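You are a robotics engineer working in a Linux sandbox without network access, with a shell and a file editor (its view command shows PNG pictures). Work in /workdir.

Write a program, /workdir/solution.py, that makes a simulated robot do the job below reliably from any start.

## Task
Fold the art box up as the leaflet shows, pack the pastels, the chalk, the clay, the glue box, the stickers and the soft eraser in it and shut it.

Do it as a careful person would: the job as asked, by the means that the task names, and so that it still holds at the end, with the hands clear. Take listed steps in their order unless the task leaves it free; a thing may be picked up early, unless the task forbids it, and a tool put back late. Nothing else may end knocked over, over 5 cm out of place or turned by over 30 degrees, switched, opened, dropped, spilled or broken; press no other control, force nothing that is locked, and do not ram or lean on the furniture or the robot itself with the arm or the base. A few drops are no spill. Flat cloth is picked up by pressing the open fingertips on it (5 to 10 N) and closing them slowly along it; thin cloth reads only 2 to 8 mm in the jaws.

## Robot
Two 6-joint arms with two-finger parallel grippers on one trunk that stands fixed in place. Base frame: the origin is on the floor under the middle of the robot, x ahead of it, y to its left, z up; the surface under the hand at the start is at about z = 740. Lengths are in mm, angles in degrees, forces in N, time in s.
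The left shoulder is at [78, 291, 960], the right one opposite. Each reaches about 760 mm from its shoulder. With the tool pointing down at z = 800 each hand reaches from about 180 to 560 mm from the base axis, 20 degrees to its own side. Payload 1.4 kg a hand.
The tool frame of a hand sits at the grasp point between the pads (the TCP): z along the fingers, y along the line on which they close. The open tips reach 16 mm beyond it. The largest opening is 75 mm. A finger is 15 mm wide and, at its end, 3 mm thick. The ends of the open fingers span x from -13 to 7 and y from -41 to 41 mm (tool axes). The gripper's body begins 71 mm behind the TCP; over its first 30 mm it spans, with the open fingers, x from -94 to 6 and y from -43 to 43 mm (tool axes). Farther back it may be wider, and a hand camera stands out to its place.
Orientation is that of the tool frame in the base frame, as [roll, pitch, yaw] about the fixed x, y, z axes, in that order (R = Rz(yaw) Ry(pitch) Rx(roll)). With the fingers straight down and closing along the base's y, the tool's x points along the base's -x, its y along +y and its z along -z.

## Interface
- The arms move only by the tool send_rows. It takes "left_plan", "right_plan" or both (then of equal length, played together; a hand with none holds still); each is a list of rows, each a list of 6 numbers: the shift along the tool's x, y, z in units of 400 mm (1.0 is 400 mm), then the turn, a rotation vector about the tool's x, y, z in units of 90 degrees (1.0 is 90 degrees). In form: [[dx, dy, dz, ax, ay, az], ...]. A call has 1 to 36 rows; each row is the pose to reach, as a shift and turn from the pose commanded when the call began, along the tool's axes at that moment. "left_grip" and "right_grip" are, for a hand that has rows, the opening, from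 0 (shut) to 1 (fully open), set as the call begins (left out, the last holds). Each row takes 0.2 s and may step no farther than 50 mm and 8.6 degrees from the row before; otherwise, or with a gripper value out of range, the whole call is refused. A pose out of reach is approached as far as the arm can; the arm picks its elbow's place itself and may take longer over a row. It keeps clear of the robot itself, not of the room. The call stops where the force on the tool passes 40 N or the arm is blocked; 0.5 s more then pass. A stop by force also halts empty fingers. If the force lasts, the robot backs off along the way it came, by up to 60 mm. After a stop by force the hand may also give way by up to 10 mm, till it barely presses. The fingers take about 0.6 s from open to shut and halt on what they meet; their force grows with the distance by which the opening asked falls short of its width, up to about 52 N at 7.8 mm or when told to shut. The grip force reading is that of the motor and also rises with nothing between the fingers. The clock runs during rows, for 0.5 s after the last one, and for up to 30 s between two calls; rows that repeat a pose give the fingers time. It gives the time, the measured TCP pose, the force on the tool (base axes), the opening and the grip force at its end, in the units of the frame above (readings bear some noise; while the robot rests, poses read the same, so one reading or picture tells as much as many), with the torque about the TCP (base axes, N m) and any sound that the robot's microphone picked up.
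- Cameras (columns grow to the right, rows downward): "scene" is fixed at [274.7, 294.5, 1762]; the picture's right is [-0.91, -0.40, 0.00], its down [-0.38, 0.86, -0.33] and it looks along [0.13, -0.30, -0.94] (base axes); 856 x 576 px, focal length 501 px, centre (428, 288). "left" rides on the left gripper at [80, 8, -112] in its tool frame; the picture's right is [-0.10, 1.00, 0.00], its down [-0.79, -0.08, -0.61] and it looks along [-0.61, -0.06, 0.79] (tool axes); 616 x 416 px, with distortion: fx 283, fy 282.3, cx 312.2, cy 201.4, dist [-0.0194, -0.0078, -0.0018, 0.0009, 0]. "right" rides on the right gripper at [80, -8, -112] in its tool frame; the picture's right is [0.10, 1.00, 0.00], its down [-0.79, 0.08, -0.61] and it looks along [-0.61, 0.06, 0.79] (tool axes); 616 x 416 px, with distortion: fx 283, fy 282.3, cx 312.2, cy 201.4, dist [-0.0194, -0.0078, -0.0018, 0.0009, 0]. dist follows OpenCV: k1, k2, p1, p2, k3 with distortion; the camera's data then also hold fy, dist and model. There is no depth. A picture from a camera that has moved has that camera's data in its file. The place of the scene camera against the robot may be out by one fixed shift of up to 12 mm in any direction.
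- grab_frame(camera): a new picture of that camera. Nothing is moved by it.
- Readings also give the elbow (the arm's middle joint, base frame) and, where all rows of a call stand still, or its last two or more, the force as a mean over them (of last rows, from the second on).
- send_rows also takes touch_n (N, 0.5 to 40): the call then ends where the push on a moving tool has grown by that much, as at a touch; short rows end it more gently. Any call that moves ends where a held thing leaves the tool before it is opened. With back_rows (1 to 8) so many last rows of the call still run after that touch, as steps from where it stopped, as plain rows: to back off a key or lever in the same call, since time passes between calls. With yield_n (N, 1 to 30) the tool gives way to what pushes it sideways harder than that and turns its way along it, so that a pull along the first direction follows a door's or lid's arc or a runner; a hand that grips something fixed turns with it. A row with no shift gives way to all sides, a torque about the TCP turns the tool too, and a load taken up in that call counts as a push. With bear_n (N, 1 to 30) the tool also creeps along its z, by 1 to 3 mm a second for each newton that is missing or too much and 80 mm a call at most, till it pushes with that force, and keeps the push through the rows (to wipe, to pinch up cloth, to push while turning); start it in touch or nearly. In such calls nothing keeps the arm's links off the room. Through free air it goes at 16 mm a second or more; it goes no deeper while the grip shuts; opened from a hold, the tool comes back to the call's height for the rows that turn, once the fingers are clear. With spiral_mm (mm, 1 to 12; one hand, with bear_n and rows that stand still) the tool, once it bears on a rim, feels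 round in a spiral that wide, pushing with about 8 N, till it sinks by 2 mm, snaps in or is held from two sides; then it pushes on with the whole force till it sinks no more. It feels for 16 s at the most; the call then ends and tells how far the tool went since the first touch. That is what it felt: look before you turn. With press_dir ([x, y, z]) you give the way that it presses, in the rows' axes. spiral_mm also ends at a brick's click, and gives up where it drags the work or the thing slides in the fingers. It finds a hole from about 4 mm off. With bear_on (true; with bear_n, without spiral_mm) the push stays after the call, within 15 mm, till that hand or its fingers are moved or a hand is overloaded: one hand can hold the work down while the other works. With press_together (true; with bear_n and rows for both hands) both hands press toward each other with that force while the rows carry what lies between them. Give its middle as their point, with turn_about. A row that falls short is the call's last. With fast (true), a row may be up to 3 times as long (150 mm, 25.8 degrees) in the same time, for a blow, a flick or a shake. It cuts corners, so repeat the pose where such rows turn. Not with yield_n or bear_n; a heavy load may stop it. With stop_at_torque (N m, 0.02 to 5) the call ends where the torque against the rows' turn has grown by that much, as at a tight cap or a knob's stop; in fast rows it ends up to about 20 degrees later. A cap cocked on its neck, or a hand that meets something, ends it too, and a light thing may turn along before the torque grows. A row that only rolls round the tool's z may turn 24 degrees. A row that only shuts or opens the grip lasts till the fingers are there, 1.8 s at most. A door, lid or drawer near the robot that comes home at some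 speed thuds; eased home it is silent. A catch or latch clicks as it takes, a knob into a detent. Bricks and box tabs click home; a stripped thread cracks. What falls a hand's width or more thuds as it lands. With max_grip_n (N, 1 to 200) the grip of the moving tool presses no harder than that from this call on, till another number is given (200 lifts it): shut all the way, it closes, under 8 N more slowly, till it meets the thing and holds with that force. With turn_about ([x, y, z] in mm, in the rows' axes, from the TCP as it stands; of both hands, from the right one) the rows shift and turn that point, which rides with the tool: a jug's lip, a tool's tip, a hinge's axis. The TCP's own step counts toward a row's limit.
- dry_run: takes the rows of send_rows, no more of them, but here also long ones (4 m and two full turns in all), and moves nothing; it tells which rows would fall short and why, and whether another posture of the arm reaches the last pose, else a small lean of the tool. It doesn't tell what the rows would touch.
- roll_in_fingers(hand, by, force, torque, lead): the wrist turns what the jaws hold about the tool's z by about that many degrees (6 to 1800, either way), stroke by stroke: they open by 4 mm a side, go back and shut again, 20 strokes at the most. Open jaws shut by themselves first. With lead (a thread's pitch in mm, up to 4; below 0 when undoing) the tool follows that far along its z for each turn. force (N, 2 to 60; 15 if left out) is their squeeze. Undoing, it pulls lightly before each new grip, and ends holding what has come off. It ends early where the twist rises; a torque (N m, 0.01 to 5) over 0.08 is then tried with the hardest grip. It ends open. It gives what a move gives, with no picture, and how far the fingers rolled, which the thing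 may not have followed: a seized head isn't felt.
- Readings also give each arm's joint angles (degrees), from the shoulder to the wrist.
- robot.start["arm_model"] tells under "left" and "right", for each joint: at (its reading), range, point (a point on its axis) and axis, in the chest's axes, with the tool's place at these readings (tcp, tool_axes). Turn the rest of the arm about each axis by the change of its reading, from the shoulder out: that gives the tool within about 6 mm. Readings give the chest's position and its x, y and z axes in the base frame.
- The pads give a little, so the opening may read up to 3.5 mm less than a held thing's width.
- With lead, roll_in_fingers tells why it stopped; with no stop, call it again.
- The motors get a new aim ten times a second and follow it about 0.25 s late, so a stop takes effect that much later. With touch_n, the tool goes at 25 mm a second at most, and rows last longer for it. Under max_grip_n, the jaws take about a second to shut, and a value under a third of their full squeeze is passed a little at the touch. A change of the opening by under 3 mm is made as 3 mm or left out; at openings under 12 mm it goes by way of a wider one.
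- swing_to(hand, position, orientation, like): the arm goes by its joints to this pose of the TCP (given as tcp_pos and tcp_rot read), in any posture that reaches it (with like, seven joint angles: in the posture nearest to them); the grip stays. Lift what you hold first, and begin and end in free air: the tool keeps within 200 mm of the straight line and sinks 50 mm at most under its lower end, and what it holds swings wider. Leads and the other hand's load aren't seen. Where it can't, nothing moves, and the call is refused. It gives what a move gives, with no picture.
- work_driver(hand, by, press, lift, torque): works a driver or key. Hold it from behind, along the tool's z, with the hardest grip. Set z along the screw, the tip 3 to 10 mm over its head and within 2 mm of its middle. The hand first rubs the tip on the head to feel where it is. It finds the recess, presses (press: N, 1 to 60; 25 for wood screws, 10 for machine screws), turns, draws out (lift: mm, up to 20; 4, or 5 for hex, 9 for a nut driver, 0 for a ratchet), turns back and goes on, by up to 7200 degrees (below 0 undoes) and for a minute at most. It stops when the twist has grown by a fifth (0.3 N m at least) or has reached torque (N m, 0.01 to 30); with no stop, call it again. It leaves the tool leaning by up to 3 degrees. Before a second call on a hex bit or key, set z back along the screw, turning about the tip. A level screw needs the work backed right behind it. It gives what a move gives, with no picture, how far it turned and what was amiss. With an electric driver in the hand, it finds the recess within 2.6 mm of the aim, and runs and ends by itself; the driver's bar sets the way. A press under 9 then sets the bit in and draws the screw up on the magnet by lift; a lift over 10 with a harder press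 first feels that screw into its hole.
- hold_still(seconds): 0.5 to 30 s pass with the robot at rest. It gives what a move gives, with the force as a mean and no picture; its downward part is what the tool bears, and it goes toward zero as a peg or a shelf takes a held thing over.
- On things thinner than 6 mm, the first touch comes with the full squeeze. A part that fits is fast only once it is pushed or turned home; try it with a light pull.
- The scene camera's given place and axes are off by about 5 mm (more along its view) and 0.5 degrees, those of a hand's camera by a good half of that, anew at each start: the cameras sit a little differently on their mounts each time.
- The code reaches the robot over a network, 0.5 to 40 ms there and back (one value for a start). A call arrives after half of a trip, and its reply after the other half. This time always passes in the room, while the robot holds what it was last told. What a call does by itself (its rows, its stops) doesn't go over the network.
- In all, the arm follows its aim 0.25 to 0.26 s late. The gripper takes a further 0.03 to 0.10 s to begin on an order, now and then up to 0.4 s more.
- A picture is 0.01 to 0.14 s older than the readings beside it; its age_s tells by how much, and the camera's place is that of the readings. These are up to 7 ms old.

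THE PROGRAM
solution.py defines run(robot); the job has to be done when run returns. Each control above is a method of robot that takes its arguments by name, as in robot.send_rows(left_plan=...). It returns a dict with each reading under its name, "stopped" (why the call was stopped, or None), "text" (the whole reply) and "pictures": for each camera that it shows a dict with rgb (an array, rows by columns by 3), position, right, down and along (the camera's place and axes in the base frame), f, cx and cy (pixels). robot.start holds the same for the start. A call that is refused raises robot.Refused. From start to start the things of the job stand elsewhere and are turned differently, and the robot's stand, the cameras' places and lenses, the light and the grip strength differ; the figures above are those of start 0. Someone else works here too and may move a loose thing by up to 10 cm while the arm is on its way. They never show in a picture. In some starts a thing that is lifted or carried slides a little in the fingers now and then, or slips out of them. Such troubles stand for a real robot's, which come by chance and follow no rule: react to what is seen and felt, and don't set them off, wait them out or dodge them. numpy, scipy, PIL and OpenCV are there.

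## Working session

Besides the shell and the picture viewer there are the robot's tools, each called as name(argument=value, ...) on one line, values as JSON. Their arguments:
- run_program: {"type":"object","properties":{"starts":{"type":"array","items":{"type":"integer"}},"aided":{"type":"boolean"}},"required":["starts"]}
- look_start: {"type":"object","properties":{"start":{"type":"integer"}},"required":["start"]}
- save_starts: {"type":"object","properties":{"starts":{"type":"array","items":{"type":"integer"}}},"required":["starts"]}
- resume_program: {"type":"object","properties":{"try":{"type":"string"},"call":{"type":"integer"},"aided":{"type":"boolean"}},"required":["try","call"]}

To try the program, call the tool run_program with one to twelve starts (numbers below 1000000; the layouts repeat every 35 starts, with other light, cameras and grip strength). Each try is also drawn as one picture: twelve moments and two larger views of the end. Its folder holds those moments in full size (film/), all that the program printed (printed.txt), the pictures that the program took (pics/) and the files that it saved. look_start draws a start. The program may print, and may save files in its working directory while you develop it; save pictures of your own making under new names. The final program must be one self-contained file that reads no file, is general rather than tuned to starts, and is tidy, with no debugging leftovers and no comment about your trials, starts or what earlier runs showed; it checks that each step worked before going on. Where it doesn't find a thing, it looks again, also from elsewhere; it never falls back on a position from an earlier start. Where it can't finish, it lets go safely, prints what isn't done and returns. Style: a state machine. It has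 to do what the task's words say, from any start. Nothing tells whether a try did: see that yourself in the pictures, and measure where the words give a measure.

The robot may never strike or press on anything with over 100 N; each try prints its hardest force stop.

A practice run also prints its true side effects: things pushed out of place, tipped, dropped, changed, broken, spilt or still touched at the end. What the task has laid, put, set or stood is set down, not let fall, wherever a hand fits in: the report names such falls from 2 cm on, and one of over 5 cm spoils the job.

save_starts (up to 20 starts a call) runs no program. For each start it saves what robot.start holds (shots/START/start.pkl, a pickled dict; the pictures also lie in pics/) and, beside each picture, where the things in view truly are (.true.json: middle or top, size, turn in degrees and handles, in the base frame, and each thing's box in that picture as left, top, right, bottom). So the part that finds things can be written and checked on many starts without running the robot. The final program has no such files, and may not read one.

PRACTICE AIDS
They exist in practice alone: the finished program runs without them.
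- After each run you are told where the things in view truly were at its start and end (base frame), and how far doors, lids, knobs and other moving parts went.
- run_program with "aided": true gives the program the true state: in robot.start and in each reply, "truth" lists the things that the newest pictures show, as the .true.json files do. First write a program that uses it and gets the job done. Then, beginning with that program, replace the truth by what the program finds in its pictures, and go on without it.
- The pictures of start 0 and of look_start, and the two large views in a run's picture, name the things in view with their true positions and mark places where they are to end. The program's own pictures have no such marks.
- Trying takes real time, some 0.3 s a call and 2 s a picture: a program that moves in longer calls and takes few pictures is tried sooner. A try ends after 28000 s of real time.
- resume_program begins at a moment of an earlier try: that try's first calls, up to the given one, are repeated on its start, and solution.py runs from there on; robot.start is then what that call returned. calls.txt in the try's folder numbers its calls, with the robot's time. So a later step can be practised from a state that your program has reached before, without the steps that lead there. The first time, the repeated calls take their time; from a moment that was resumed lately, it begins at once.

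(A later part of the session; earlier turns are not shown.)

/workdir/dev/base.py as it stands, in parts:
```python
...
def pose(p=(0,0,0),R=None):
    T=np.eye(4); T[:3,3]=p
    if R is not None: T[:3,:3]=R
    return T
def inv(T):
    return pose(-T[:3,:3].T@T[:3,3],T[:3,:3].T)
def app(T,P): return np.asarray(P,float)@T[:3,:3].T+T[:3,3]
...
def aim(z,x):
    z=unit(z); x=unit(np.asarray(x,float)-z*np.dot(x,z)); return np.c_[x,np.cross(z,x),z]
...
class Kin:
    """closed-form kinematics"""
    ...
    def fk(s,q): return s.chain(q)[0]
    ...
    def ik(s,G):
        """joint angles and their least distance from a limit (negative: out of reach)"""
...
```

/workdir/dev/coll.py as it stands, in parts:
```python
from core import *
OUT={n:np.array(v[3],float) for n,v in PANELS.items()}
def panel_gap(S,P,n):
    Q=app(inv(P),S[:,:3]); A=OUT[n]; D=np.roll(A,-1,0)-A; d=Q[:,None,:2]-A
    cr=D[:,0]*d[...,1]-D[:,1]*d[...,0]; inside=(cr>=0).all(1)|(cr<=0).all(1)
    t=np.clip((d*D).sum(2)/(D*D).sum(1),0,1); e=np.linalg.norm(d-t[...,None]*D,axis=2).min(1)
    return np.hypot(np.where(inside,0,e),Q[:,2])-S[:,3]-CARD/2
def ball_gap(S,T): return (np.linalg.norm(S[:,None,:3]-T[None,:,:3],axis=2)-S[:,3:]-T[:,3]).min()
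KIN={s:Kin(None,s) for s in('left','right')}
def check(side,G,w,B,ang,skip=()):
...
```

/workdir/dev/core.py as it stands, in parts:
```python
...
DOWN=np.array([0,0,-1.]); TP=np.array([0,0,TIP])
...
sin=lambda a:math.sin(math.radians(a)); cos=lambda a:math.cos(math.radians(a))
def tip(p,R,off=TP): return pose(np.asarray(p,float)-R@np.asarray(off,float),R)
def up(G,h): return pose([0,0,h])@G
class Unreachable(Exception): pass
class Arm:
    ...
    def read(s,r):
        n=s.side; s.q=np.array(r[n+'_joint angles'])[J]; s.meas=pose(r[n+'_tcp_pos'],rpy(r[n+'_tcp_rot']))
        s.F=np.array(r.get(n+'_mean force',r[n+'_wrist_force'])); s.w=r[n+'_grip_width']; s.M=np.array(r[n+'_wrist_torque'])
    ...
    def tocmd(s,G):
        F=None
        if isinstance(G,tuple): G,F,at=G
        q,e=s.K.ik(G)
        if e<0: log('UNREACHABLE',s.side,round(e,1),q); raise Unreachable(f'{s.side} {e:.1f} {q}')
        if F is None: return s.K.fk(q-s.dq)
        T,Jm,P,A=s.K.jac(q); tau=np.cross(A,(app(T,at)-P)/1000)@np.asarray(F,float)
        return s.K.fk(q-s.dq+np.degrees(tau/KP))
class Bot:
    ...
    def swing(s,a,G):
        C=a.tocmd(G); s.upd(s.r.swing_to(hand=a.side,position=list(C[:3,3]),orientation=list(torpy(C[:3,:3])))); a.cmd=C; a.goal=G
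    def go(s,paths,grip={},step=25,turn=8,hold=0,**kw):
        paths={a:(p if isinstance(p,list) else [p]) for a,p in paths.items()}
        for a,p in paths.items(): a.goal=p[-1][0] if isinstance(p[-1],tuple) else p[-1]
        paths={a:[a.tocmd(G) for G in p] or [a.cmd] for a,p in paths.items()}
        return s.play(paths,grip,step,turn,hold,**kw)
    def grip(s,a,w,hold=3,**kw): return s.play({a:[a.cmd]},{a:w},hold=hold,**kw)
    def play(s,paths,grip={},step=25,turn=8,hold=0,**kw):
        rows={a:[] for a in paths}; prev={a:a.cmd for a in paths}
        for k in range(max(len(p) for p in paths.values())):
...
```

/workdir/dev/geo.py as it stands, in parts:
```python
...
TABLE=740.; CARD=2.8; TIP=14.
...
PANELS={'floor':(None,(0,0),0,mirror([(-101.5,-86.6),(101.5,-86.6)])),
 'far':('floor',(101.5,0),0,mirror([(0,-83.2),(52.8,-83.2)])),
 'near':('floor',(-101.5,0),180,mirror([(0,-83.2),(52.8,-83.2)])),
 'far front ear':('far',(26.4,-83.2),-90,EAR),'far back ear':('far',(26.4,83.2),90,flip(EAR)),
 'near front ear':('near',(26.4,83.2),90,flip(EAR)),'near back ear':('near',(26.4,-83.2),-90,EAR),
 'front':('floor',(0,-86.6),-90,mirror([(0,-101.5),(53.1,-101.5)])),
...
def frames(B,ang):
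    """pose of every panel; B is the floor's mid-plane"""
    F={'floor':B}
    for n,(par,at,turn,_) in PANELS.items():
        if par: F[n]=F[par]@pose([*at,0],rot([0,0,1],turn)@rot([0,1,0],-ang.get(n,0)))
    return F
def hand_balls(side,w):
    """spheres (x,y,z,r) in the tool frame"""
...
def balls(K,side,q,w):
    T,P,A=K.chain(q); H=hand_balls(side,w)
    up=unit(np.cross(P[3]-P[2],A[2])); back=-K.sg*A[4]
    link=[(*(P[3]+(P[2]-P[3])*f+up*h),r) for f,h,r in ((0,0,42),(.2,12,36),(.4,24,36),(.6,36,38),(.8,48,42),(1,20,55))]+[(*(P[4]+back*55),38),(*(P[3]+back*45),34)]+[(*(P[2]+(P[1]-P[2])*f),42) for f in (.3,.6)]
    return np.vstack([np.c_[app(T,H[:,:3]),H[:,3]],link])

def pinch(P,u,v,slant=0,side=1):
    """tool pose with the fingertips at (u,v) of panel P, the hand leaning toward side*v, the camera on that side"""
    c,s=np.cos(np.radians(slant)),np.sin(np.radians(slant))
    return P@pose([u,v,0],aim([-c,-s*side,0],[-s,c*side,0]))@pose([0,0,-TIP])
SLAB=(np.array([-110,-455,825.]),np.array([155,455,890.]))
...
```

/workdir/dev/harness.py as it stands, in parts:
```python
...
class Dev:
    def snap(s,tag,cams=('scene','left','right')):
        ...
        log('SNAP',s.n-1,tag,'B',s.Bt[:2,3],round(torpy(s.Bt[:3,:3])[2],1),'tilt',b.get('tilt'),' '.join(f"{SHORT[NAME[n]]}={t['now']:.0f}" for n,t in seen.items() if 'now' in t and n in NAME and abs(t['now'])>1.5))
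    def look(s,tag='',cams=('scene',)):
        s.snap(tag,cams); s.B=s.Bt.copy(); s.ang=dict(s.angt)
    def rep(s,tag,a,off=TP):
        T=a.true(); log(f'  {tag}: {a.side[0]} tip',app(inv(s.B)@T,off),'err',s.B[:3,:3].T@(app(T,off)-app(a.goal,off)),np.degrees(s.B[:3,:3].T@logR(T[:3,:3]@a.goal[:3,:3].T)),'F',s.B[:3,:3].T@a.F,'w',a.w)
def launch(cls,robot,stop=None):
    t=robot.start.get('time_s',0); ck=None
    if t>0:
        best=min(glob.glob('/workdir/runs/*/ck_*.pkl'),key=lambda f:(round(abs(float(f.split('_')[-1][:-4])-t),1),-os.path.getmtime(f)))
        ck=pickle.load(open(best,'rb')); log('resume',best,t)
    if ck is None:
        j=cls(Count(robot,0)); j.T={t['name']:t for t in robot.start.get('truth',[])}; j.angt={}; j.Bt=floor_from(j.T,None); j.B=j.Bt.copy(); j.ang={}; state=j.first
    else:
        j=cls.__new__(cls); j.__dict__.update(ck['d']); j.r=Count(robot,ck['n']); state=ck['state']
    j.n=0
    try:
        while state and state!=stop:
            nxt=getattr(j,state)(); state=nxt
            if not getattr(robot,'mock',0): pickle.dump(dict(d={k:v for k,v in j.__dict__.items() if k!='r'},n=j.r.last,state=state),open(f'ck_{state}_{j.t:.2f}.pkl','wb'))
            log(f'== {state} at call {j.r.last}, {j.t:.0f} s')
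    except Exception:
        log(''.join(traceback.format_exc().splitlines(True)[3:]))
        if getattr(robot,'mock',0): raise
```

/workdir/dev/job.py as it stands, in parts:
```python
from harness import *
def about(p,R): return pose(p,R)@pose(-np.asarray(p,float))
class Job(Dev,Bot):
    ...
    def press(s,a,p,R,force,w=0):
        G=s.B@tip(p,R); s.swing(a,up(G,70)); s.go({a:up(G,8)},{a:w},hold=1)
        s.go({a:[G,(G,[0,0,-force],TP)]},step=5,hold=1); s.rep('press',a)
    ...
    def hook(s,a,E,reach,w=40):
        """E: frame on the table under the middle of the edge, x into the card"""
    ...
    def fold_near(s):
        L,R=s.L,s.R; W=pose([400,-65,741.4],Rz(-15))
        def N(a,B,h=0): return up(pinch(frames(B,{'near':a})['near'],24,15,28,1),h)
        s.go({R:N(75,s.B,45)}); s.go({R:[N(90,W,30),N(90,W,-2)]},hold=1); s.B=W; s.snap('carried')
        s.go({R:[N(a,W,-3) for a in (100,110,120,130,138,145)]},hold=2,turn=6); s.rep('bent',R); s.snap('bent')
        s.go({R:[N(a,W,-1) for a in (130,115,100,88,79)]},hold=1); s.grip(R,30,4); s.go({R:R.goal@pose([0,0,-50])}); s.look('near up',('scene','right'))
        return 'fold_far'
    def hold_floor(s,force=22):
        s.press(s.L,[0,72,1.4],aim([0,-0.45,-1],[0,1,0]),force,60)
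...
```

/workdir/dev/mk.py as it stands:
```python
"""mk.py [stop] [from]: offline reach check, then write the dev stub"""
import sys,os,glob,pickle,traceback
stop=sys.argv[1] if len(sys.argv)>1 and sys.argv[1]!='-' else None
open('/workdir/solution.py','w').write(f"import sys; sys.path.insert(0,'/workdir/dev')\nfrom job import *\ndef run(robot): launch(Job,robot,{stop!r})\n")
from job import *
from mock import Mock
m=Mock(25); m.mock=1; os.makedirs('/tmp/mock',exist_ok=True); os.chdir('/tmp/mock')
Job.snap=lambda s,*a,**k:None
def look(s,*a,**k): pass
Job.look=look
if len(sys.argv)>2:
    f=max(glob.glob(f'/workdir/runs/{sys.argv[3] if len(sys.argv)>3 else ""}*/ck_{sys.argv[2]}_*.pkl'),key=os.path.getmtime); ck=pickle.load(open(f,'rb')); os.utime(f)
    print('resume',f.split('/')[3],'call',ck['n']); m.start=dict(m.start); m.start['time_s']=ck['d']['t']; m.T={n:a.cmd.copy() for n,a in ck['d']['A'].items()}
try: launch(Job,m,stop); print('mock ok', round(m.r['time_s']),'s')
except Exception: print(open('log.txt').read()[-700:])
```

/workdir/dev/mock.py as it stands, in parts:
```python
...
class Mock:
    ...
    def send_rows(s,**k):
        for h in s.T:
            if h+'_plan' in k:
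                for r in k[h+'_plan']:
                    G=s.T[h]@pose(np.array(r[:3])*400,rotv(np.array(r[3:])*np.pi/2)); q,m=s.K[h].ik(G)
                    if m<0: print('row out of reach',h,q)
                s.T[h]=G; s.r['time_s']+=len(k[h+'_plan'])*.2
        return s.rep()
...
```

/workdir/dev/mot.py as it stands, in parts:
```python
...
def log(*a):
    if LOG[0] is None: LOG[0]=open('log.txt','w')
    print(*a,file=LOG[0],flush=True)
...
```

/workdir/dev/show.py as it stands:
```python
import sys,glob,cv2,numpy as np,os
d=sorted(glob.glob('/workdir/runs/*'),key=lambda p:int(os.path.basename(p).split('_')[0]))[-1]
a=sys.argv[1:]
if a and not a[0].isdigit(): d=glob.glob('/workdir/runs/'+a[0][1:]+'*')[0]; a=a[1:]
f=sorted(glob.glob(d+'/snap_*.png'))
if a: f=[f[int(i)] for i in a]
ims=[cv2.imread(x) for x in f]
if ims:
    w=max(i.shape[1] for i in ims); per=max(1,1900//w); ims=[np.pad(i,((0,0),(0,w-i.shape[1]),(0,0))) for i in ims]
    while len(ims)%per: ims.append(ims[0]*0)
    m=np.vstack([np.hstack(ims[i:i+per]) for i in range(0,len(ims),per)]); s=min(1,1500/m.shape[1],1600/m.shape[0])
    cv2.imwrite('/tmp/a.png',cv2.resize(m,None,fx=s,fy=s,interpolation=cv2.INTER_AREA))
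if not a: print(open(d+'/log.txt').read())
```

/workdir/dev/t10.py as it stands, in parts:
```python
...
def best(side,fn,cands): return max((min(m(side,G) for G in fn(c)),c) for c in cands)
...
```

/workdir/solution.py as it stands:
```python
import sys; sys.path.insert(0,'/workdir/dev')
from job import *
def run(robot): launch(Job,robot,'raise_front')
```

```bash
cd /workdir/dev; python3 show.py; python3 show.py 8 9 10 11 12 13 15
```

```text
SNAP 0 start B [ 461.1 -111.5] -0.5 tilt 0 
  press: l tip [120.4  67.   -2.1] err [-5.6  2.  -3.5] [ 0.9  1.1 -0.1] F [-0.9  0.7 18.3] w 0.0
  down: r tip [-163.5  -13.4   -1.2] err [-1.2  1.6  0.2] [ 0.2  0.2 -0. ] F [-0.6  0.5  2.8] w 40.0
  in: r tip [-151.9  -12.9   -1.1] err [2.4 2.1 0.3] [ 0.5 -0.4 -0.1] F [-3.8  0.1  2.6] w 40.3
  hooked: r tip [-116.7  -14.7   87.8] err [-11.7   0.3  -7.1] [-0.2  2.5  0.9] F [-4.8 -1.7  1.2] w 40.3
SNAP 1 hooked B [ 471. -114.] 1.0 tilt 23 near=5 far=23 back=6 fw=3
  grip: r tip [-101.5  -18.6   96.5] err [11.3  2.5 10.1] [ 0.2 -3.   0.1] F [ 2.9  0.4 -1.1] w 2.1
SNAP 2 grip B [ 472. -114.] 1.0 tilt 23 near=24 far=23 back=6 fw=3
== crease_far at call 14, 27 s
  creased: r tip [-35.  -19.  175.6] err [-5.7 -0.4 -7.3] [-0.7  1.1  0.4] F [-1.1  0.9 -1.3] w 2.1
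SNAP 3 creased B [ 497. -114.] 1.0 tilt 47 near=30 far=46 back=15 fw=10
SNAP 4 free B [ 481. -114.] 1.0 tilt 30 near=26 lid=3 back=5 fw=4
== fold_near at call 24, 36 s
SNAP 5 carried B [410.1 -66. ] -14.8 tilt 0 near=87
  bent: r tip [-77.8 -11.8  21.2] err [ 4.1  3.2 10.5] [ 0.1 -1.3  0.2] F [-1.9 -1.5  4. ] w 2.2
SNAP 6 bent B [402.8 -63.4] -15.1 tilt 1 near=141 nfe=-8 nbe=-8
SNAP 7 near up B [398.  -64.7] -15.4 tilt 0 near=74
== fold_far at call 39, 48 s
  press: l tip [-2.7 74.1 -0.3] err [-2.7  2.1 -1.7] [0.3 0.5 0. ] F [-0.1 -0.9 21.1] w 59.8
   >> ['the left forearm leant on something, up to 8 N']
SNAP 8 behind B [398.2 -64.6] -15.2 tilt 0 far=20 near=74
  pulled: r tip [ 67.1 -22.2  16.9] err [-20.   -4.5  -5.3] [-0.9  4.5  0.4] F [-0.4 -0.1  0.2] w 40.0
SNAP 9 pulled B [398.2 -64.6] -15.1 tilt 0 far=19 near=74
  grip: r tip [101.6 -21.3  25.9] err [0.1 0.7 1.9] [-0.  -0.2 -0.1] F [-1.8 -0.9  0.4] w 0.0
  bent: r tip [128.4 -32.5  87.5] err [ 47.7 -10.5  77.5] [ 13.8 -10.9 -10.4] F [ 6.6 -7.5 10.8] w 0.0
SNAP 10 bent B [398.2 -64.5] -15.2 tilt 0 far=19 near=74
SNAP 11 far up B [398.4 -64.3] -15.3 tilt 0 far=19 near=74
== front_ears at call 59, 73 s
  swept: r tip [125.8 -38.4  27.6] err [ 1.6 -0.   2. ] [ 0.6 -0.3 -0. ] F [-3.9 -2.9  0.4] w 0.0
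SNAP 12 swept B [398.4 -64.3] -15.3 tilt 0 far=19 near=74
SNAP 13 far ear B [398.5 -64.3] -15.3 tilt 0 near=74 far=19
  swept: r tip [-103.8  -48.    31. ] err [-1.7 -9.6  5.4] [-2.   0.1  0. ] F [-1.6 -2.4  4.6] w 0.0
SNAP 14 swept B [398.6 -63.6] -15.6 tilt 0 near=114 nfe=2
SNAP 15 near ear B [399.  -63.7] -15.3 tilt 0 nfe=4 near=75
== raise_front at call 79, 95 s
```

View /tmp/a.png

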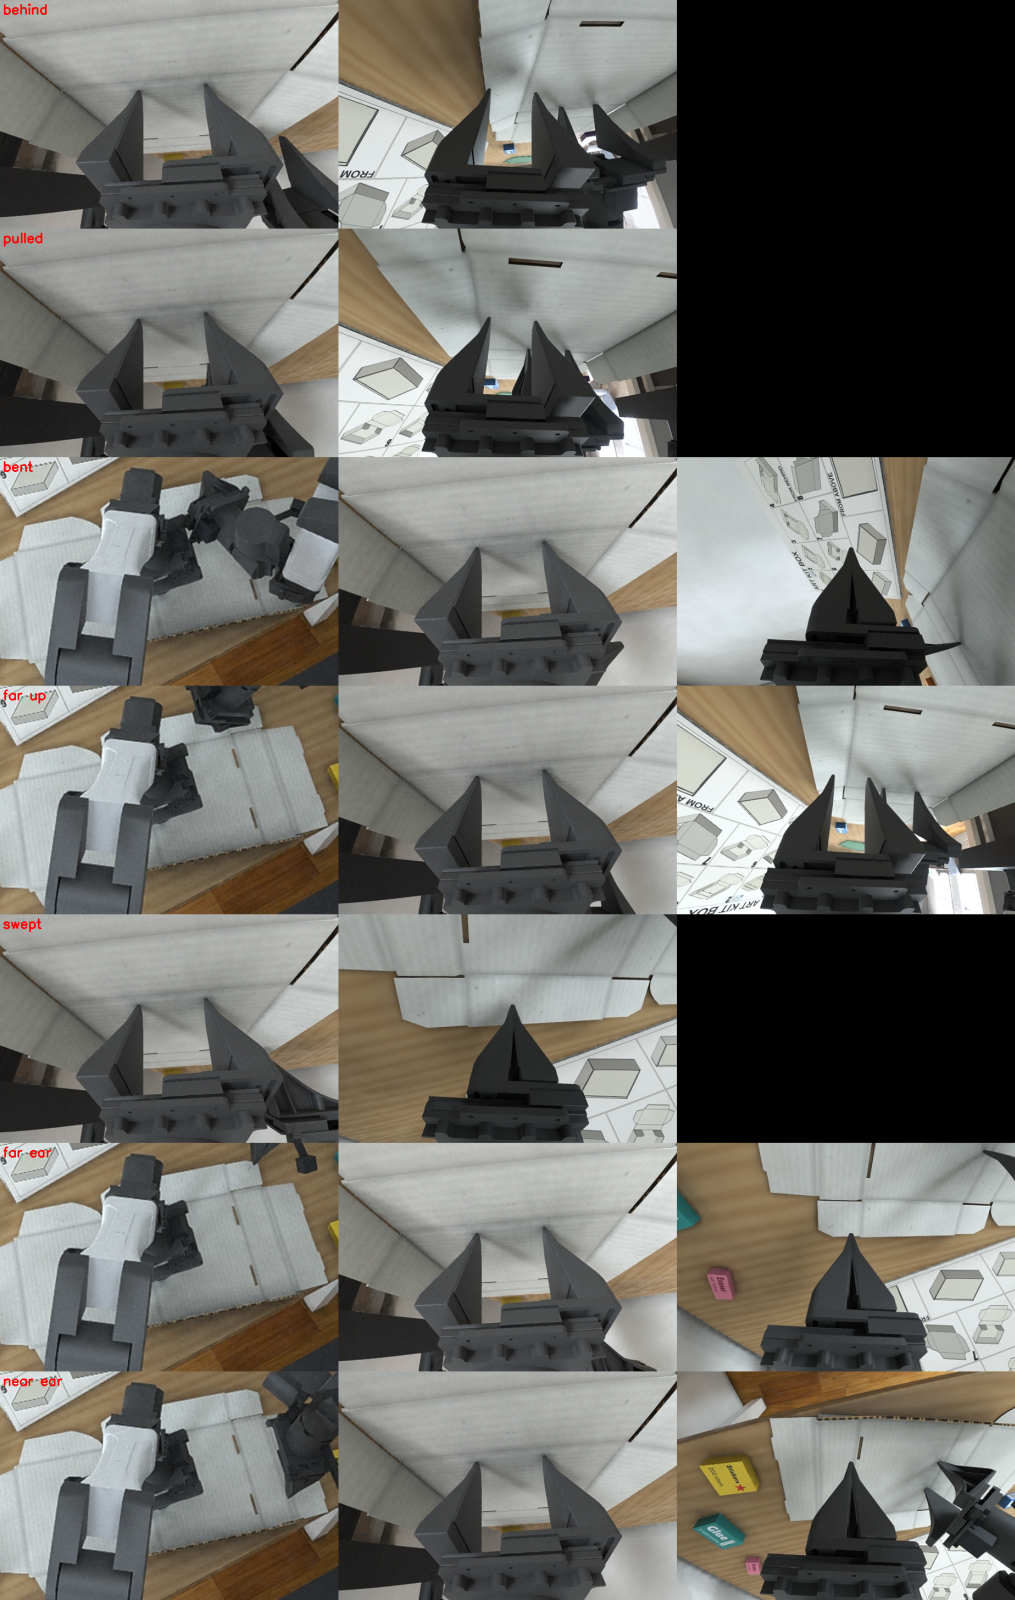

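```bash
cd /workdir/dev; python3 - <<'E'
s=open('core.py').read()
s=s.replace("class Unreachable",'''OUT={n:np.array(v[3],float) for n,v in PANELS.items()}
def panel_gap(S,P,n):
    Q=app(inv(P),S[:,:3]); A=OUT[n]; D=np.roll(A,-1,0)-A; d=Q[:,None,:2]-A
    cr=D[:,0]*d[...,1]-D[:,1]*d[...,0]; inside=(cr>=0).all(1)|(cr<=0).all(1)
    t=np.clip((d*D).sum(2)/(D*D).sum(1),0,1); e=np.linalg.norm(d-t[...,None]*D,axis=2).min(1)
    return np.hypot(np.where(inside,0,e),Q[:,2])-S[:,3]-CARD/2
def ball_gaps(S,T): return (np.sqrt(np.maximum((S[:,:3]**2).sum(1)[:,None]+(T[:,:3]**2).sum(1)-2*S[:,:3]@T[:,:3].T,0))-T[:,3]).min(1)-S[:,3]
class Unreachable''')
s=s.replace("    def grip(s,a,w",'''    def other(s,a): return s.R if a is s.L else s.L
    def room(s,a,qs):
        o=s.other(a); S=np.array([balls(a.K,a.side,q,a.w) for q in qs]); n=len(S); S=S.reshape(-1,4)
        g=np.minimum(ball_gaps(S,balls(o.K,o.side,o.q+o.dq,o.w))-8,S[:,2]-S[:,3]-TABLE-15)
        d=np.maximum(np.maximum(SLAB[0]-S[:,:3],S[:,:3]-SLAB[1]),0); g=np.minimum(g,np.linalg.norm(d,axis=1)-S[:,3])
        for k,P in frames(s.B,s.ang).items():
            near=S[:,2]-S[:,3]<app(P,np.c_[OUT[k],0*OUT[k][:,0]])[:,2].max()+40
            if near.any(): g[near]=np.minimum(g[near],panel_gap(S[near],P,k))
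        return g.reshape(n,-1).min(1)
    def travel(s,a,G,w=None):
        q0=a.K.ik(a.cmd)[0]+a.dq; q1,e=a.K.ik(G)
        if e<0: raise Unreachable(f'{a.side} {e:.1f} {q1}')
        W=np.array([8,8,6,4,3.5,2.5]); rng=np.random.default_rng(0)
        def line(via): return np.vstack([np.linspace(u,v,int(np.linalg.norm((u-v)*W)/25)+2)[1:] for u,v in zip(via,via[1:])])
        ends=s.room(a,[q0,q1]); best=None
        def raised(q,h):
            r,e=a.K.ik(up(a.K.fk(q),h)); return r if e>0 else q
        vias=[[q0,q1]]+[[q0,raised(q0,h),raised(q1,h),q1] for h in (50,110)]
        for k in range(60):
            if k<3: via=vias[k]
            else:
                via=[q0,raised(q0,rng.uniform(0,80)),np.clip((q0+q1)/2+rng.normal(0,1,6)*[18,14,18,20,20,20]+[-8,-10,0,0,0,0],Kin.lim[:,0]+5,Kin.lim[:,1]-5),raised(q1,rng.uniform(0,80)),q1]
            qs=line(via); need=np.minimum(18,np.minimum(ends[0]+np.linalg.norm((qs-q0)*W,axis=1)*.1,ends[1]+np.linalg.norm((qs-q1)*W,axis=1)*.1)-3)
            m=(s.room(a,qs)-need).min()
            if best is None or m>best[0]: best=m,qs
            if m>=0: break
        if best[0]<0 or k>2 or ends.min()<0: log('  travel',a.side,'tries',k,'margin',round(best[0]),'ends',ends)
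        a.goal=G; return s.play({a:[a.K.fk(q-a.dq) for q in best[1]]},{} if w is None else {a:w},step=48,turn=8.4)
    def grip(s,a,w''')
s=s.replace("        paths={a:[a.tocmd(G) for G in p]","""        for a,p in paths.items():
            o=s.other(a); S=balls(o.K,o.side,o.q+o.dq,o.w)
            if o not in paths:
                g=min(ball_gaps(balls(a.K,a.side,a.K.ik(G[0] if isinstance(G,tuple) else G)[0],grip.get(a,a.w)),S).min() for G in p)
                if g<12: log('  ARMS CLOSE',a.side,round(g))
        paths={a:[a.tocmd(G) for G in p]""")
open('core.py','w').write(s)
s=open('mock.py').read()
s=s.replace("                s.T[h]=G;","                if h+'_grip' in k: s.r[h+'_grip_width']=k[h+'_grip']*75\n                s.T[h]=G;")
open('mock.py','w').write(s)
s=open('mk.py').read()
s=s.replace("print('mock ok', round(m.r['time_s']),'s')","print(''.join(l for l in open('log.txt') if any(k in l for k in ('CLOSE','travel','=='))),'mock ok')")
s=s.replace("def look(s,*a,**k): pass","def look(s,*a,expect={},**k): s.ang.update(expect)")
open('mk.py','w').write(s)
s=open('harness.py').read()
s=s.replace("def look(s,tag='',cams=('scene',)):\n        s.snap(tag,cams);","def look(s,tag='',cams=('scene',),expect={}):\n        s.angt.update(expect); s.snap(tag,cams);")
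open('harness.py','w').write(s)
s=open('job.py').read()
s=s.replace("s.swing(","s.travel(")
i=s.index("    def hold_floor")
s=s[:i]+'''    def hold_floor(s,p,z,x,force=22,w=60):
        s.press(s.L,[*p,1.4],aim(z,x),force,w)
    def fold_far(s):
        L,R=s.L,s.R; s.travel(R,s.B@tip([60,-120,120],aim([0,.3,-1],[0,-1,0])))
        s.hold_floor([-10,76],[0.2,-0.6,-1],[0,1,0]); w=40; a0=s.ang.get('far',20)
        def G(a,t,z,out=0,F=0):
            Rt=pinch(s.P('far',far=t),0,0,28,-1)[:3,:3]; y=w/2*np.sign(Rt[:,1]@s.B[:3,0]); E=app(s.P('far',far=a),[52.8,-30,0])
            off=(-3,y,TIP-(E[2]-TABLE-z)/-Rt[2,2]); g=tip(E+out*s.B[:3,0],Rt,off)
            return (g,s.B[:3,:3]@[-F*sin(t),0,F*cos(t)],off) if F else g
        s.travel(R,up(G(a0,80,6,10),70),w); s.go({R:G(a0,80,6,10)},hold=1); s.rep('behind',R); s.snap('behind',('right',))
        for g in (G(a0,80,6,0,2),G(35,80,8,0,5),G(50,80,11,0,5),G(70,85,15,0,4),G(88,92,20,0,4)):
            s.go({R:g},step=8); s.rep('pulled',R); s.snap('pulled',('right',))
        N=lambda a,h=0:up(pinch(s.P('far',far=a),24,-22,28,-1),h)
        s.go({R:N(90)},{R:0},hold=3,step=6); s.rep('grip',R)
        s.go({R:[N(a,-2) for a in (100,110,120,130,140,150)]},hold=2,turn=6); s.rep('bent',R); s.snap('bent')
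        s.go({R:[N(a) for a in (135,120,105,92,84)]},hold=1); s.grip(R,30,4); s.go({R:R.goal@pose([0,0,-50])}); s.look('far up',('scene','left','right'),expect={'far':80})
        return 'front_ears'
    def sweep_ear(s,a,side,ear,Rt):
        def G(e,r=44,lift=0,n=-5,t=90):
            E=s.P(ear,**{side:t,ear:e}); p=app(E,[r,0,n]); p[2]=TABLE+10+lift
            return tip(p,Rt)
        s.travel(a,G(0,42,70,-35),0); s.go({a:[G(0,42,35,-35),G(0,42,0,-28)]})
        for es in ((0,15,30,45),(60,75,90),(105,120,135),(150,165,180,190)):
            s.go({a:[G(e) for e in es]},step=12); s.rep('swept',a); s.snap('swept',('left','right'))
        s.go({a:[G(e) for e in range(165,74,-15)]+[G(70,n=-16)]},step=10); s.go({a:G(70,lift=65,n=-16)})
    def front_ears(s):
        for side in ('far','near'):
            s.sweep_ear(s.R,side,side+' front ear',s.B[:3,:3]@aim([0,0.2,-1],[-1,0,0])); s.look(side+' ear',('scene','left','right'),expect={side+' front ear':85})
        return 'raise_front'
'''
open('job.py','w').write(s)
E
python3 mk.py raise_front fold_far
```

```text
Traceback (most recent call last):
  File "/workdir/dev/mk.py", line 12, in <module>
    f=max(glob.glob(f'/workdir/runs/{sys.argv[3] if len(sys.argv)>3 else ""}*/ck_{sys.argv[2]}_*.pkl'),key=os.path.getmtime); ck=pickle.load(open(f,'rb')); os.utime(f)
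ValueError: max() iterable argument is empty
```

```bash
cd /workdir; ls runs/022_start25 | tr '\n' ' '; cat runs/022_start25/printed.txt | head
```

```text
calls.txt film film.png log.txt pics printed.txt snap_00.pkl snap_00.png snap_01.pkl snap_01.png snap_02.pkl snap_02.png snap_03.pkl snap_03.png snap_04.pkl snap_04.png snap_05.pkl snap_05.png snap_06.pkl snap_06.png snap_07.pkl snap_07.png snap_08.pkl snap_08.png snap_09.pkl snap_09.png snap_10.pkl snap_10.png snap_11.pkl snap_11.png snap_12.pkl snap_12.png snap_13.pkl snap_13.png snap_14.pkl snap_14.png snap_15.pkl snap_15.png solution.py 
```

```bash
cd /workdir/dev; sed -i "s/getattr(robot,'mock',0)/(type(robot).__name__=='Mock')/g" harness.py; python3 mk.py raise_front
```

```text
== crease_far at call 10, 30 s
== fold_near at call 14, 35 s
== fold_far at call 20, 43 s
== front_ears at call 36, 70 s
== raise_front at call 52, 93 s
 mock ok
```

run_program(starts=[25], aided=true)

```text
start 25: the program ran to its end; ended at 127 s after 107 calls; force stops 0; side effects: art box is still touched; picture: runs/023_start25/film.png
truly, at the start (base frame, mm): art box middle [461.0, -111.0, 741.0], turned 0.0 degrees; pastels middle [312.0, 308.0, 748.0], turned 93.0 degrees; art box inside top [461.0, -110.0, 743.0], turned 0.0 degrees; chalk middle [594.0, 296.0, 750.0], turned -97.0 degrees; clay middle [423.0, 337.0, 749.0], turned -167.0 degrees; glue box middle [413.0, -396.0, 750.0], turned 1.0 degrees; stickers middle [310.0, -307.0, 750.0], turned -9.0 degrees; soft eraser middle [554.0, -418.0, 748.0], turned -25.0 degrees; art box left front ear middle [332.0, -223.0, 741.0], turned to -0.0 degrees (shut 90.0, open 0.0); art box left side middle [333.0, -110.0, 741.0], turned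 to 0.0 degrees (shut 90.0, open 0.0); art box front wall middle [460.0, -225.0, 741.0], turned to -0.0 degrees (shut 90.0, open 0.0); art box wall top middle [460.0, -255.0, 741.0], turned to -0.0 degrees (shut 90.0, open 0.0); art box inner wall middle [460.0, -284.0, 741.0], turned to -0.0 degrees (shut 90.0, open 0.0); art box left back ear middle [334.0, 2.0, 741.0], turned to 0.0 degrees (shut 90.0, open 0.0); art box back wall middle [462.0, 2.0, 741.0], turned to -0.0 degrees (shut 90.0, open 0.0); art box right front ear middle [588.0, -225.0, 741.0], turned to -0.0 degrees (shut 90.0, open 0.0)
truly, at the end (base frame, mm): art box middle [427.0, -44.0, 741.0], turned -1.0 degrees; pastels middle [312.0, 308.0, 748.0], turned 93.0 degrees; art box inside top [427.0, -42.0, 743.0], turned -1.0 degrees; chalk middle [594.0, 296.0, 750.0], turned -97.0 degrees; clay middle [423.0, 337.0, 749.0], turned -167.0 degrees; glue box middle [413.0, -396.0, 750.0], turned 1.0 degrees; stickers middle [310.0, -307.0, 750.0], turned -9.0 degrees; soft eraser middle [554.0, -418.0, 748.0], turned -25.0 degrees; art box back wall middle [430.0, 69.0, 742.0], turned to 0.6 degrees (shut 90.0, open 0.0); art box left front ear middle [309.0, -154.0, 764.0], turned to 0.4 degrees (shut 90.0, open 0.0); art box left back ear middle [314.0, 71.0, 764.0], turned to -0.9 degrees (shut 90.0, open 0.0); art box left side middle [311.0, -41.0, 764.0], turned to 57.5 degrees (shut 90.0, open 0.0); art box right back ear middle [557.0, 65.0, 749.0], turned to 0.8 degrees (shut 90.0, open 0.0); art box lid middle [433.0, 177.0, 742.0], turned to -0.7 degrees (shut 90.0, open 0.0); art box front wall middle [424.0, -157.0, 742.0], turned to 0.4 degrees (shut 90.0, open 0.0); art box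 wall top middle [424.0, -187.0, 742.0], turned to -0.0 degrees (shut 90.0, open 0.0)
truly, parts that move: art box left front ear turns from 90 (shut) to 0 (open) degrees: -0 at the start, -9.7 to 0.4 on the way, 0.4 at the end; art box left side turns from 90 (shut) to 0 (open) degrees: 0 at the start, 0 to 141.8 on the way, 57.5 at the end; art box front wall turns from 90 (shut) to 0 (open) degrees: -0 at the start, -0 to 1 on the way, 0.4 at the end; art box wall top turns from 90 (shut) to 0 (open) degrees: -0 at the start, -0 to -0 on the way, -0 at the end; art box inner wall turns from 90 (shut) to 0 (open) degrees: -0 at the start, -0 to -0 on the way, -0 at the end; art box left back ear turns from 90 (shut) to 0 (open) degrees: 0 at the start, -9.7 to 0 on the way, -0.9 at the end; art box back wall turns from 90 (shut) to 0 (open) degrees: -0 at the start, -0.1 to 15.2 on the way, 0.6 at the end; art box right front ear turns from 90 (shut) to 0 (open) degrees: -0 at the start, -0.9 to 0.6 on the way, -0.9 at the end
```

```bash
cd /workdir/dev; python3 show.py | tail -n +16
```

```text
SNAP 6 bent B [397.3 -63.3] -15.1 tilt 0 near=142 nfe=-10 nbe=-10
SNAP 7 near up B [399.9 -62.3] -15.1 tilt 0 near=74
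== fold_far at call 39, 58 s
  press: l tip [-14.6  78.5   3.4] err [-4.6  2.5  2. ] [0.5 1.7 1.2] F [ 1.   0.8 24.7] w 59.4
  behind: r tip [126.8 -14.5  15.4] err [3.8 0.4 8.7] [ 0.2 -0.8 -0. ] F [-0.2 -0.5  0.9] w 40.0
SNAP 8 behind B [400.  -62.5] -15.3 tilt 0 far=10 near=74
  pulled: r tip [113.5 -13.4  12.3] err [0.5 1.6 5.6] [ 0.3 -0.2 -0.1] F [4.4 0.7 0. ] w 40.0
SNAP 9 pulled B [400.  -62.5] -15.3 tilt 0 far=6 near=74
  pulled: r tip [ 94.5 -18.4  13.4] err [-26.2   1.4   4.7] [-0.5  5.4  0.1] F [1.8 0.6 1.7] w 40.0
SNAP 10 pulled B [400.  -62.5] -15.3 tilt 0 far=14 near=74
  pulled: r tip [ 82.  -18.1  11. ] err [-28.1  -2.1  -0.6] [-1.1  6.2  0.1] F [ 2.7  0.8 -0.8] w 40.0
SNAP 11 pulled B [400.  -62.5] -15.3 tilt 0 far=14 near=74
  pulled: r tip [ 71.5 -16.8   8.7] err [-24.8  -3.4  -5.2] [-1.3  5.5  0.4] F [4.2 0.7 0. ] w 40.0
SNAP 12 pulled B [400.  -62.5] -15.3 tilt 0 far=14 near=74
  pulled: r tip [ 56.2 -20.2   6.2] err [-28.4  -5.7 -10.2] [-1.8  6.3  0.4] F [ 1.7  1.7 -0.4] w 40.0
SNAP 13 pulled B [400.  -62.5] -15.3 tilt 0 far=14 near=74
  grip: r tip [ 98.7 -20.8  24.1] err [-2.8  1.2  0.1] [-0.   0.1 -0. ] F [-1.6 -0.4  0. ] w 0.0
  bent: r tip [ 81.7 -21.1  10.6] err [1.  0.9 0.6] [ 0.2  0.2 -0.2] F [0.3 0.3 0.5] w 0.0
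SNAP 14 bent B [400.  -62.5] -15.3 tilt 0 far=14 near=74
SNAP 15 far up B [400.  -62.5] -15.3 tilt 0 far=14 near=74
== front_ears at call 66, 95 s
  swept: r tip [  73.7 -118.4    6.6] err [-0.2 -0.6 -2. ] [0.1 0.6 0.3] F [ 2.8  0.7 -1.1] w 0.0
SNAP 16 swept B [400.  -62.4] -15.2 tilt 0 near=74 far=14
  swept: r tip [ 54.3 -89.8   6.6] err [-3.2 -1.6 -2. ] [-0.1  0.7  0.2] F [-0.4 -1.1  0.2] w 0.0
SNAP 17 swept B [400.  -62.4] -15.2 tilt 0 far=14 near=74
  swept: r tip [ 66.1 -55.3   9. ] err [-0.7  0.3  0.4] [ 0.4 -0.   0.2] F [-1.9 -1.1  0.5] w 0.0
SNAP 18 swept B [400.  -62.4] -15.2 tilt 0 far=14 near=74
  swept: r tip [102.8 -36.9   9.7] err [-1.4  2.1  1.1] [0.4 0.  0.2] F [-1.4 -0.8  0.1] w 0.0
SNAP 19 swept B [400.  -62.5] -15.3 tilt 0 far=14 near=74
SNAP 20 far ear B [400.  -62.5] -15.3 tilt 0 near=74
  swept: r tip [-147.8 -126.4   30.8] err [-73.9  -8.5  22.2] [ 0.1 17.   1.2] F [-10.3  -3.4  14.7] w 0.0
SNAP 21 swept B [399.9 -62.5] -15.2 tilt 0 nfe=-5 near=60
  swept: r tip [-144.1 -126.4   34. ] err [-86.6 -38.2  25.4] [-6.2 19.8  1. ] F [-10.2  -7.8  15.7] w 0.0
SNAP 22 swept B [399.9 -62.5] -15.2 tilt 0 nfe=-2 near=62
  swept: r tip [-156.8 -127.    24.8] err [-90.  -71.4  16.2] [-14.1  19.5   1.9] F [-8.5 -8.7 13.1] w 0.0
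SNAP 23 swept B [399.9 -62.5] -15.2 tilt 0 nfe=-4 near=45
  swept: r tip [-169.2 -125.6    5.9] err [-64.9 -86.6  -2.7] [-18.   13.4   1.6] F [-5.8 -9.1  3.8] w 0.0
SNAP 24 swept B [400.  -62.5] -15.3 tilt 0 near=18 far=14
SNAP 25 near ear B [427.2 -43.9] -1.5 tilt 0 near=58
== raise_front at call 104, 127 s
```

```bash
cd /workdir/dev; python3 - <<'E'
s=open('core.py').read()
s=s.replace('''    def room(s,a,qs):
        o=s.other(a); S=np.array([balls(a.K,a.side,q,a.w) for q in qs]); n=len(S); S=S.reshape(-1,4)
        g=np.minimum(ball_gaps(S,balls(o.K,o.side,o.q+o.dq,o.w))-8,S[:,2]-S[:,3]-TABLE-15)
''','''    def margin(s,a,path,w=None,ang=None,skip=()):
        """least of the joints' margin and the room round everything but the fingers"""
        qs,e=zip(*[a.K.ik(G[0] if isinstance(G,tuple) else G) for G in path])
        return min(e) if min(e)<0 else min(min(e),s.room(a,qs,w,True,ang,skip).min())
    def room(s,a,qs,w=None,body=False,ang=None,skip=()):
        o=s.other(a); S=np.array([balls(a.K,a.side,q,a.w if w is None else w)[FINGER_BALLS*body:] for q in qs]); n=len(S); S=S.reshape(-1,4)
        g=np.minimum(ball_gaps(S,balls(o.K,o.side,o.q+o.dq,o.w))-8,S[:,2]-S[:,3]-TABLE-(0 if body else 15))
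''')
s=s.replace("for k,P in frames(s.B,s.ang).items():\n","for k,P in frames(s.B,ang or s.ang).items():\n            if k in skip: continue\n")
s=s.replace("DOWN=np","FINGER_BALLS=28\nDOWN=np")
i=s.index("        for a,p in paths.items():\n            o=s.other"); j=s.index("        paths={a:[a.tocmd(G)")
s=s[:i]+'''        for a,p in paths.items():
            g=s.margin(a,p,grip.get(a),skip=PANELS)
            if g<4: log('  CLOSE',a.side,round(g),app(inv(s.B)@a.goal,TP))
'''+s[j:]
open('core.py','w').write(s)
s=open('job.py').read()
s=s.replace("s.look('near up',('scene','right'))","s.look('near up',('scene','right'),expect={'far':20,'near':75})")
s=s.replace("a0=s.ang.get('far',20)","s.ang['far']=a0=20")
s=s.replace('''    def sweep_ear(s,a,side,ear,Rt):
        def G(e,r=44,lift=0,n=-5,t=90):
            E=s.P(ear,**{side:t,ear:e}); p=app(E,[r,0,n]); p[2]=TABLE+10+lift
            return tip(p,Rt)
''','''    def sweep_ear(s,a,side,ear):
        def G(e,r=44,lift=0,n=-5,t=90,R=None):
            E=s.P(ear,**{side:t,ear:e}); p=app(E,[r,0,n]); p[2]=TABLE+10+lift
            return tip(p,Rt if R is None else R)
        def score(c):
            R=s.B[:3,:3]@aim([c[0],c[1],-1],[-cos(c[2]),-sin(c[2]),0])
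            return min(20,s.margin(a,[G(e,R=R) for e in (45,90,135,190)]+[G(0,42,h,-35,R=R) for h in (0,70)],0))-20*math.hypot(*c[:2]),c,R
        m,c,Rt=max((score((u,v,y)) for u in (-.2,0,.2) for v in (-.2,0,.2,.35) for y in range(-90,91,30)),key=lambda t:t[0]); log('  ear pose',m,c)
''')
s=s.replace("s.sweep_ear(s.R,side,side+' front ear',s.B[:3,:3]@aim([0,0.2,-1],[-1,0,0]))","s.sweep_ear(s.R,side,side+' front ear')")
open('job.py','w').write(s)
s=open('mk.py').read()
s=s.replace("('CLOSE','travel','==')","('CLOSE','travel','==','pose')")
open('mk.py','w').write(s)
E
python3 -c "
from geo import *
print(hand_balls('left',0)[26:30])"; python3 mk.py raise_front fold_far
```

```text
[[ -8.  14. -50.  14.]
 [-80.  11. -61.  11.]
 [-76. -26. -84.  20.]
 [-76.   0. -84.  20.]]
resume 023_start25 call 39
== front_ears at call 55, 29 s
  ear pose 20.0 (0, 0, -60)
  ear pose 16.0 (-0.2, 0, -30)
== raise_front at call 71, 53 s
 mock ok
```

resume_program(try="023_start25", call=39, aided=true)

```text
start 25: the program ran to its end; ended at 129 s after 66 calls; force stops 0; side effects: art box is still touched; picture: runs/024_start25/film.png
truly, at the start (base frame, mm): art box middle [461.0, -111.0, 741.0], turned 0.0 degrees; pastels middle [312.0, 308.0, 748.0], turned 93.0 degrees; art box inside top [461.0, -110.0, 743.0], turned 0.0 degrees; chalk middle [594.0, 296.0, 750.0], turned -97.0 degrees; clay middle [423.0, 337.0, 749.0], turned -167.0 degrees; glue box middle [413.0, -396.0, 750.0], turned 1.0 degrees; stickers middle [310.0, -307.0, 750.0], turned -9.0 degrees; soft eraser middle [554.0, -418.0, 748.0], turned -25.0 degrees; art box left front ear middle [332.0, -223.0, 741.0], turned to -0.0 degrees (shut 90.0, open 0.0); art box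 left side middle [333.0, -110.0, 741.0], turned to 0.0 degrees (shut 90.0, open 0.0); art box front wall middle [460.0, -225.0, 741.0], turned to -0.0 degrees (shut 90.0, open 0.0); art box wall top middle [460.0, -255.0, 741.0], turned to -0.0 degrees (shut 90.0, open 0.0); art box inner wall middle [460.0, -284.0, 741.0], turned to -0.0 degrees (shut 90.0, open 0.0); art box left back ear middle [334.0, 2.0, 741.0], turned to 0.0 degrees (shut 90.0, open 0.0); art box back wall middle [462.0, 2.0, 741.0], turned to -0.0 degrees (shut 90.0, open 0.0); art box right front ear middle [588.0, -225.0, 741.0], turned to -0.0 degrees (shut 90.0, open 0.0)
truly, at the end (base frame, mm): art box middle [411.0, -57.0, 741.0], turned -10.0 degrees; pastels middle [312.0, 308.0, 748.0], turned 93.0 degrees; art box inside top [411.0, -55.0, 743.0], turned -10.0 degrees; chalk middle [594.0, 296.0, 750.0], turned -97.0 degrees; clay middle [423.0, 337.0, 749.0], turned -167.0 degrees; glue box middle [413.0, -396.0, 750.0], turned 1.0 degrees; stickers middle [310.0, -307.0, 750.0], turned -9.0 degrees; soft eraser middle [554.0, -418.0, 748.0], turned -25.0 degrees; art box back wall middle [431.0, 55.0, 742.0], turned to 0.6 degrees (shut 90.0, open 0.0); art box left front ear middle [283.0, -148.0, 767.0], turned to -1.0 degrees (shut 90.0, open 0.0); art box left back ear middle [323.0, 74.0, 767.0], turned to -0.9 degrees (shut 90.0, open 0.0); art box front wall middle [390.0, -168.0, 742.0], turned to 0.1 degrees (shut 90.0, open 0.0); art box wall top middle [385.0, -197.0, 742.0], turned to 1.2 degrees (shut 90.0, open 0.0); art box inner wall middle [380.0, -226.0, 742.0], turned to 0.0 degrees (shut 90.0, open 0.0); art box left side middle [303.0, -37.0, 767.0],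 turned to 73.3 degrees (shut 90.0, open 0.0); art box right back ear middle [546.0, 33.0, 764.0], turned to -10.0 degrees (shut 90.0, open 0.0)
truly, parts that move: art box left front ear turns from 90 (shut) to 0 (open) degrees: -0 at the start, -9.7 to 14.2 on the way, -1 at the end; art box left side turns from 90 (shut) to 0 (open) degrees: 0 at the start, 0 to 141.8 on the way, 73.3 at the end; art box front wall turns from 90 (shut) to 0 (open) degrees: -0 at the start, -1.6 to 1 on the way, 0.1 at the end; art box wall top turns from 90 (shut) to 0 (open) degrees: -0 at the start, -0 to 1.4 on the way, 1.2 at the end; art box inner wall turns from 90 (shut) to 0 (open) degrees: -0 at the start, -0 to -0 on the way, 0 at the end; art box left back ear turns from 90 (shut) to 0 (open) degrees: 0 at the start, -9.7 to 0 on the way, -0.9 at the end; art box back wall turns from 90 (shut) to 0 (open) degrees: -0 at the start, -0.1 to 15.2 on the way, 0.6 at the end; art box right front ear turns from 90 (shut) to 0 (open) degrees: -0 at the start, -35.1 to 161.2 on the way, 86 at the end
```

```bash
cd /workdir/dev; python3 show.py
```

```text
resume /workdir/runs/023_start25/ck_fold_far_57.80.pkl 57.8
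  press: l tip [-14.8  79.3   3.1] err [-4.8  3.3  1.7] [0.5 2.  1.3] F [ 0.9  0.  25.5] w 59.5
  behind: r tip [140.1 -24.7  10.8] err [1.3 0.7 4.1] [-0.2 -0.4 -0. ] F [ 0.1  0.2 -0.4] w 40.0
SNAP 0 behind B [400.  -62.6] -15.3 tilt 0 far=20 near=74
  pulled: r tip [128.9 -26.    5.4] err [ 0.1 -0.6 -1.3] [0.1 0.3 0.1] F [1.7 0.1 0.7] w 40.2
SNAP 1 pulled B [400.  -62.6] -15.3 tilt 0 far=21 near=74
  pulled: r tip [124.  -25.3  10.3] err [ 3.4 -5.5  1.6] [-0.2  0.  -0.9] F [ 3.8 -2.5  0.7] w 40.3
SNAP 2 pulled B [400.  -62.6] -15.3 tilt 0 far=27 near=74
  pulled: r tip [122.  -24.4  14.3] err [12.  -8.4  2.7] [-0.7 -1.2 -1.3] F [10.4 -2.1  0.2] w 40.5
SNAP 3 pulled B [400.  -62.5] -15.3 tilt 0 far=32 near=74
  pulled: r tip [119.4 -24.4  16. ] err [ 23.1 -11.    2. ] [-1.8 -3.8 -2.1] F [ 5.6 -3.4  2.3] w 40.5
SNAP 4 pulled B [400.  -62.5] -15.3 tilt 0 far=39 near=74
  pulled: r tip [111.6 -24.1  23.4] err [27.  -9.6  6.9] [-1.1 -4.6 -2. ] F [ 7.9 -0.6  1.2] w 40.5
SNAP 5 pulled B [399.8 -62.3] -15.5 tilt 0 far=54 near=74
  grip: r tip [101.4 -24.   34.3] err [-0.1 -2.  10.3] [-0.4 -0.2 -0.4] F [-1.8 -2.2  3.9] w 1.9
  bent: r tip [ 76.8 -21.4  18.7] err [-3.9  0.6  8.7] [ 0.5 -0.4 -0. ] F [-8.5 -5.7 10. ] w 2.4
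SNAP 6 bent B [405.2 -60.2] -13.1 tilt 0 far=149 ffe=-35 fbe=-35 near=74
SNAP 7 far up B [405.4 -60.2] -13.1 tilt 0 ffe=-15 far=77 near=74 fbe=-15
== front_ears at call 64, 96 s
  ear pose 16.39117637294089 (0, 0, -30)
  swept: r tip [  79.5 -120.2    5.6] err [ 5.6 -2.3 -3. ] [ 0.1 -0.3 -0.3] F [ 2.9 -0.2 -0.1] w 0.0
SNAP 8 swept B [405.4 -60.2] -13.1 tilt 0 ffe=42 fbe=-15 far=90 near=74
  swept: r tip [ 58. -91.   6.] err [ 0.5 -2.8 -2.6] [ 0.   0.1 -0.1] F [ 3.2  0.3 -1.7] w 0.0
SNAP 9 swept B [405.4 -60.2] -13.1 tilt 0 ffe=96 far=92 fbe=-15 near=74
  swept: r tip [ 64.  -68.4  10.8] err [ -2.9 -12.8   2.2] [-1.4  1.1 -0.7] F [-2.5 -4.4  1.9] w 0.0
SNAP 10 swept B [405.4 -60.2] -13.1 tilt 0 ffe=124 far=82 fbe=-15 near=74
  swept: r tip [ 92.3 -54.3  10.4] err [-11.9 -15.3   1.8] [-3.1  2.5 -0.2] F [-3.2 -1.8  1. ] w 0.0
SNAP 11 swept B [406.  -59.6] -12.7 tilt 0 ffe=161 far=51 near=74 fbe=-5
SNAP 12 far ear B [406.  -59.6] -12.7 tilt 0 ffe=86 near=74 fbe=-7
  ear pose 16.0 (-0.2, 0, -30)
  swept: r tip [-130.1 -131.6   33.2] err [-56.2 -13.7  24.6] [-2.6 13.   0.2] F [-7.4 -1.6  9.2] w 0.0
SNAP 13 swept B [411.2 -58.3] -9.6 tilt 0 near=58 fbe=-9
  swept: r tip [-114.6 -128.1   40.1] err [-57.1 -39.9  31.5] [-7.8 13.6  1. ] F [-4.1 -7.1 14.5] w 0.0
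SNAP 14 swept B [411.2 -58.3] -9.6 tilt 0 nfe=10 near=70 fbe=-9
  swept: r tip [-123.5 -128.1   37.2] err [-56.7 -72.5  28.6] [-15.2  13.6   2.8] F [ -5.5 -13.6  10.7] w 0.0
SNAP 15 swept B [411.2 -58.3] -9.6 tilt 0 nfe=11 near=60 fbe=-9
  swept: r tip [-152.6 -123.3   18.9] err [-48.4 -84.3  10.3] [-18.3  10.8   3. ] F [ -1.4 -11.2   3. ] w 0.0
SNAP 16 swept B [410.8 -56.9] -10.3 tilt 0 nfe=-3 near=34 fbe=-9 far=64
SNAP 17 near ear B [410.7 -56.6] -10.4 tilt 0 near=73 fbe=-10
== raise_front at call 102, 129 s
```

```bash
cd /workdir/dev; python3 - <<'E'
s=open('job.py').read()
s=s.replace('''        for g in (G(a0,80,6,0,2),G(35,80,8,0,5),G(50,80,11,0,5),G(70,85,15,0,4),G(88,92,20,0,4)):
            s.go({R:g},step=8); s.rep('pulled',R); s.snap('pulled',('right',))
''','''        s.go({R:[G(a0,80,5,0,2),G(35,80,10,0,5),G(50,80,17,0,5),G(70,85,21,0,4),G(88,92,23,0,4)]},step=8); s.rep('pulled',R); s.snap('pulled',('right',))
''').replace("(100,110,120,130,140,150)","(100,110,120,130,138,145)")
s=s.replace("R=s.B[:3,:3]@aim([c[0],c[1],-1],[-cos(c[2]),-sin(c[2]),0])","R=s.B[:3,:3]@aim([c[0],c[1],-1],[-cos(c[2]),-sin(c[2]),0])@Ry(LEAN)")
s=s.replace("def about(","LEAN=-19\ndef about(")
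s=s.replace("G(0,42,h,-35,R=R)","G(0,42,h,-46,R=R)").replace("s.travel(a,G(0,42,70,-35),0); s.go({a:[G(0,42,35,-35),G(0,42,0,-28)]})","s.travel(a,G(0,42,65,-46),0); s.go({a:G(0,42,0,-46)})")
s=s.replace("for u in (-.2,0,.2) for v in (-.2,0,.2,.35) for y in range(-90,91,30)","for u in (-.2,0,.2) for v in (-.2,0,.2) for y in range(-90,151,30)")
s=s.replace("((0,15,30,45),(60,75,90),(105,120,135),(150,165,180,190))","((0,15,30,45,60,75,90),(105,120,135,150,165,180,190))")
s+='''    def raise_front(s):
        L,R=s.L,s.R
        s.hook(R,s.B@pose([0,-196.6,-1.4],Rz(90)),110); s.snap('hooked')
'''
open('job.py','w').write(s)
E
python3 -c "
from core import *
R=aim(DOWN,[-1,0,0])@Ry(-19); print(R@[-44,0,-180],R@[80,0,-126])"; python3 mk.py raise_front fold_far
```

```text
[-17.    0.  184.5] [-116.7    0.    93.1]
resume 023_start25 call 39
== front_ears at call 51, 29 s
  ear pose 20.0 (0, 0, -30)
  ear pose 19.309493965781172 (0, 0, 90)
== raise_front at call 63, 55 s
 mock ok
```

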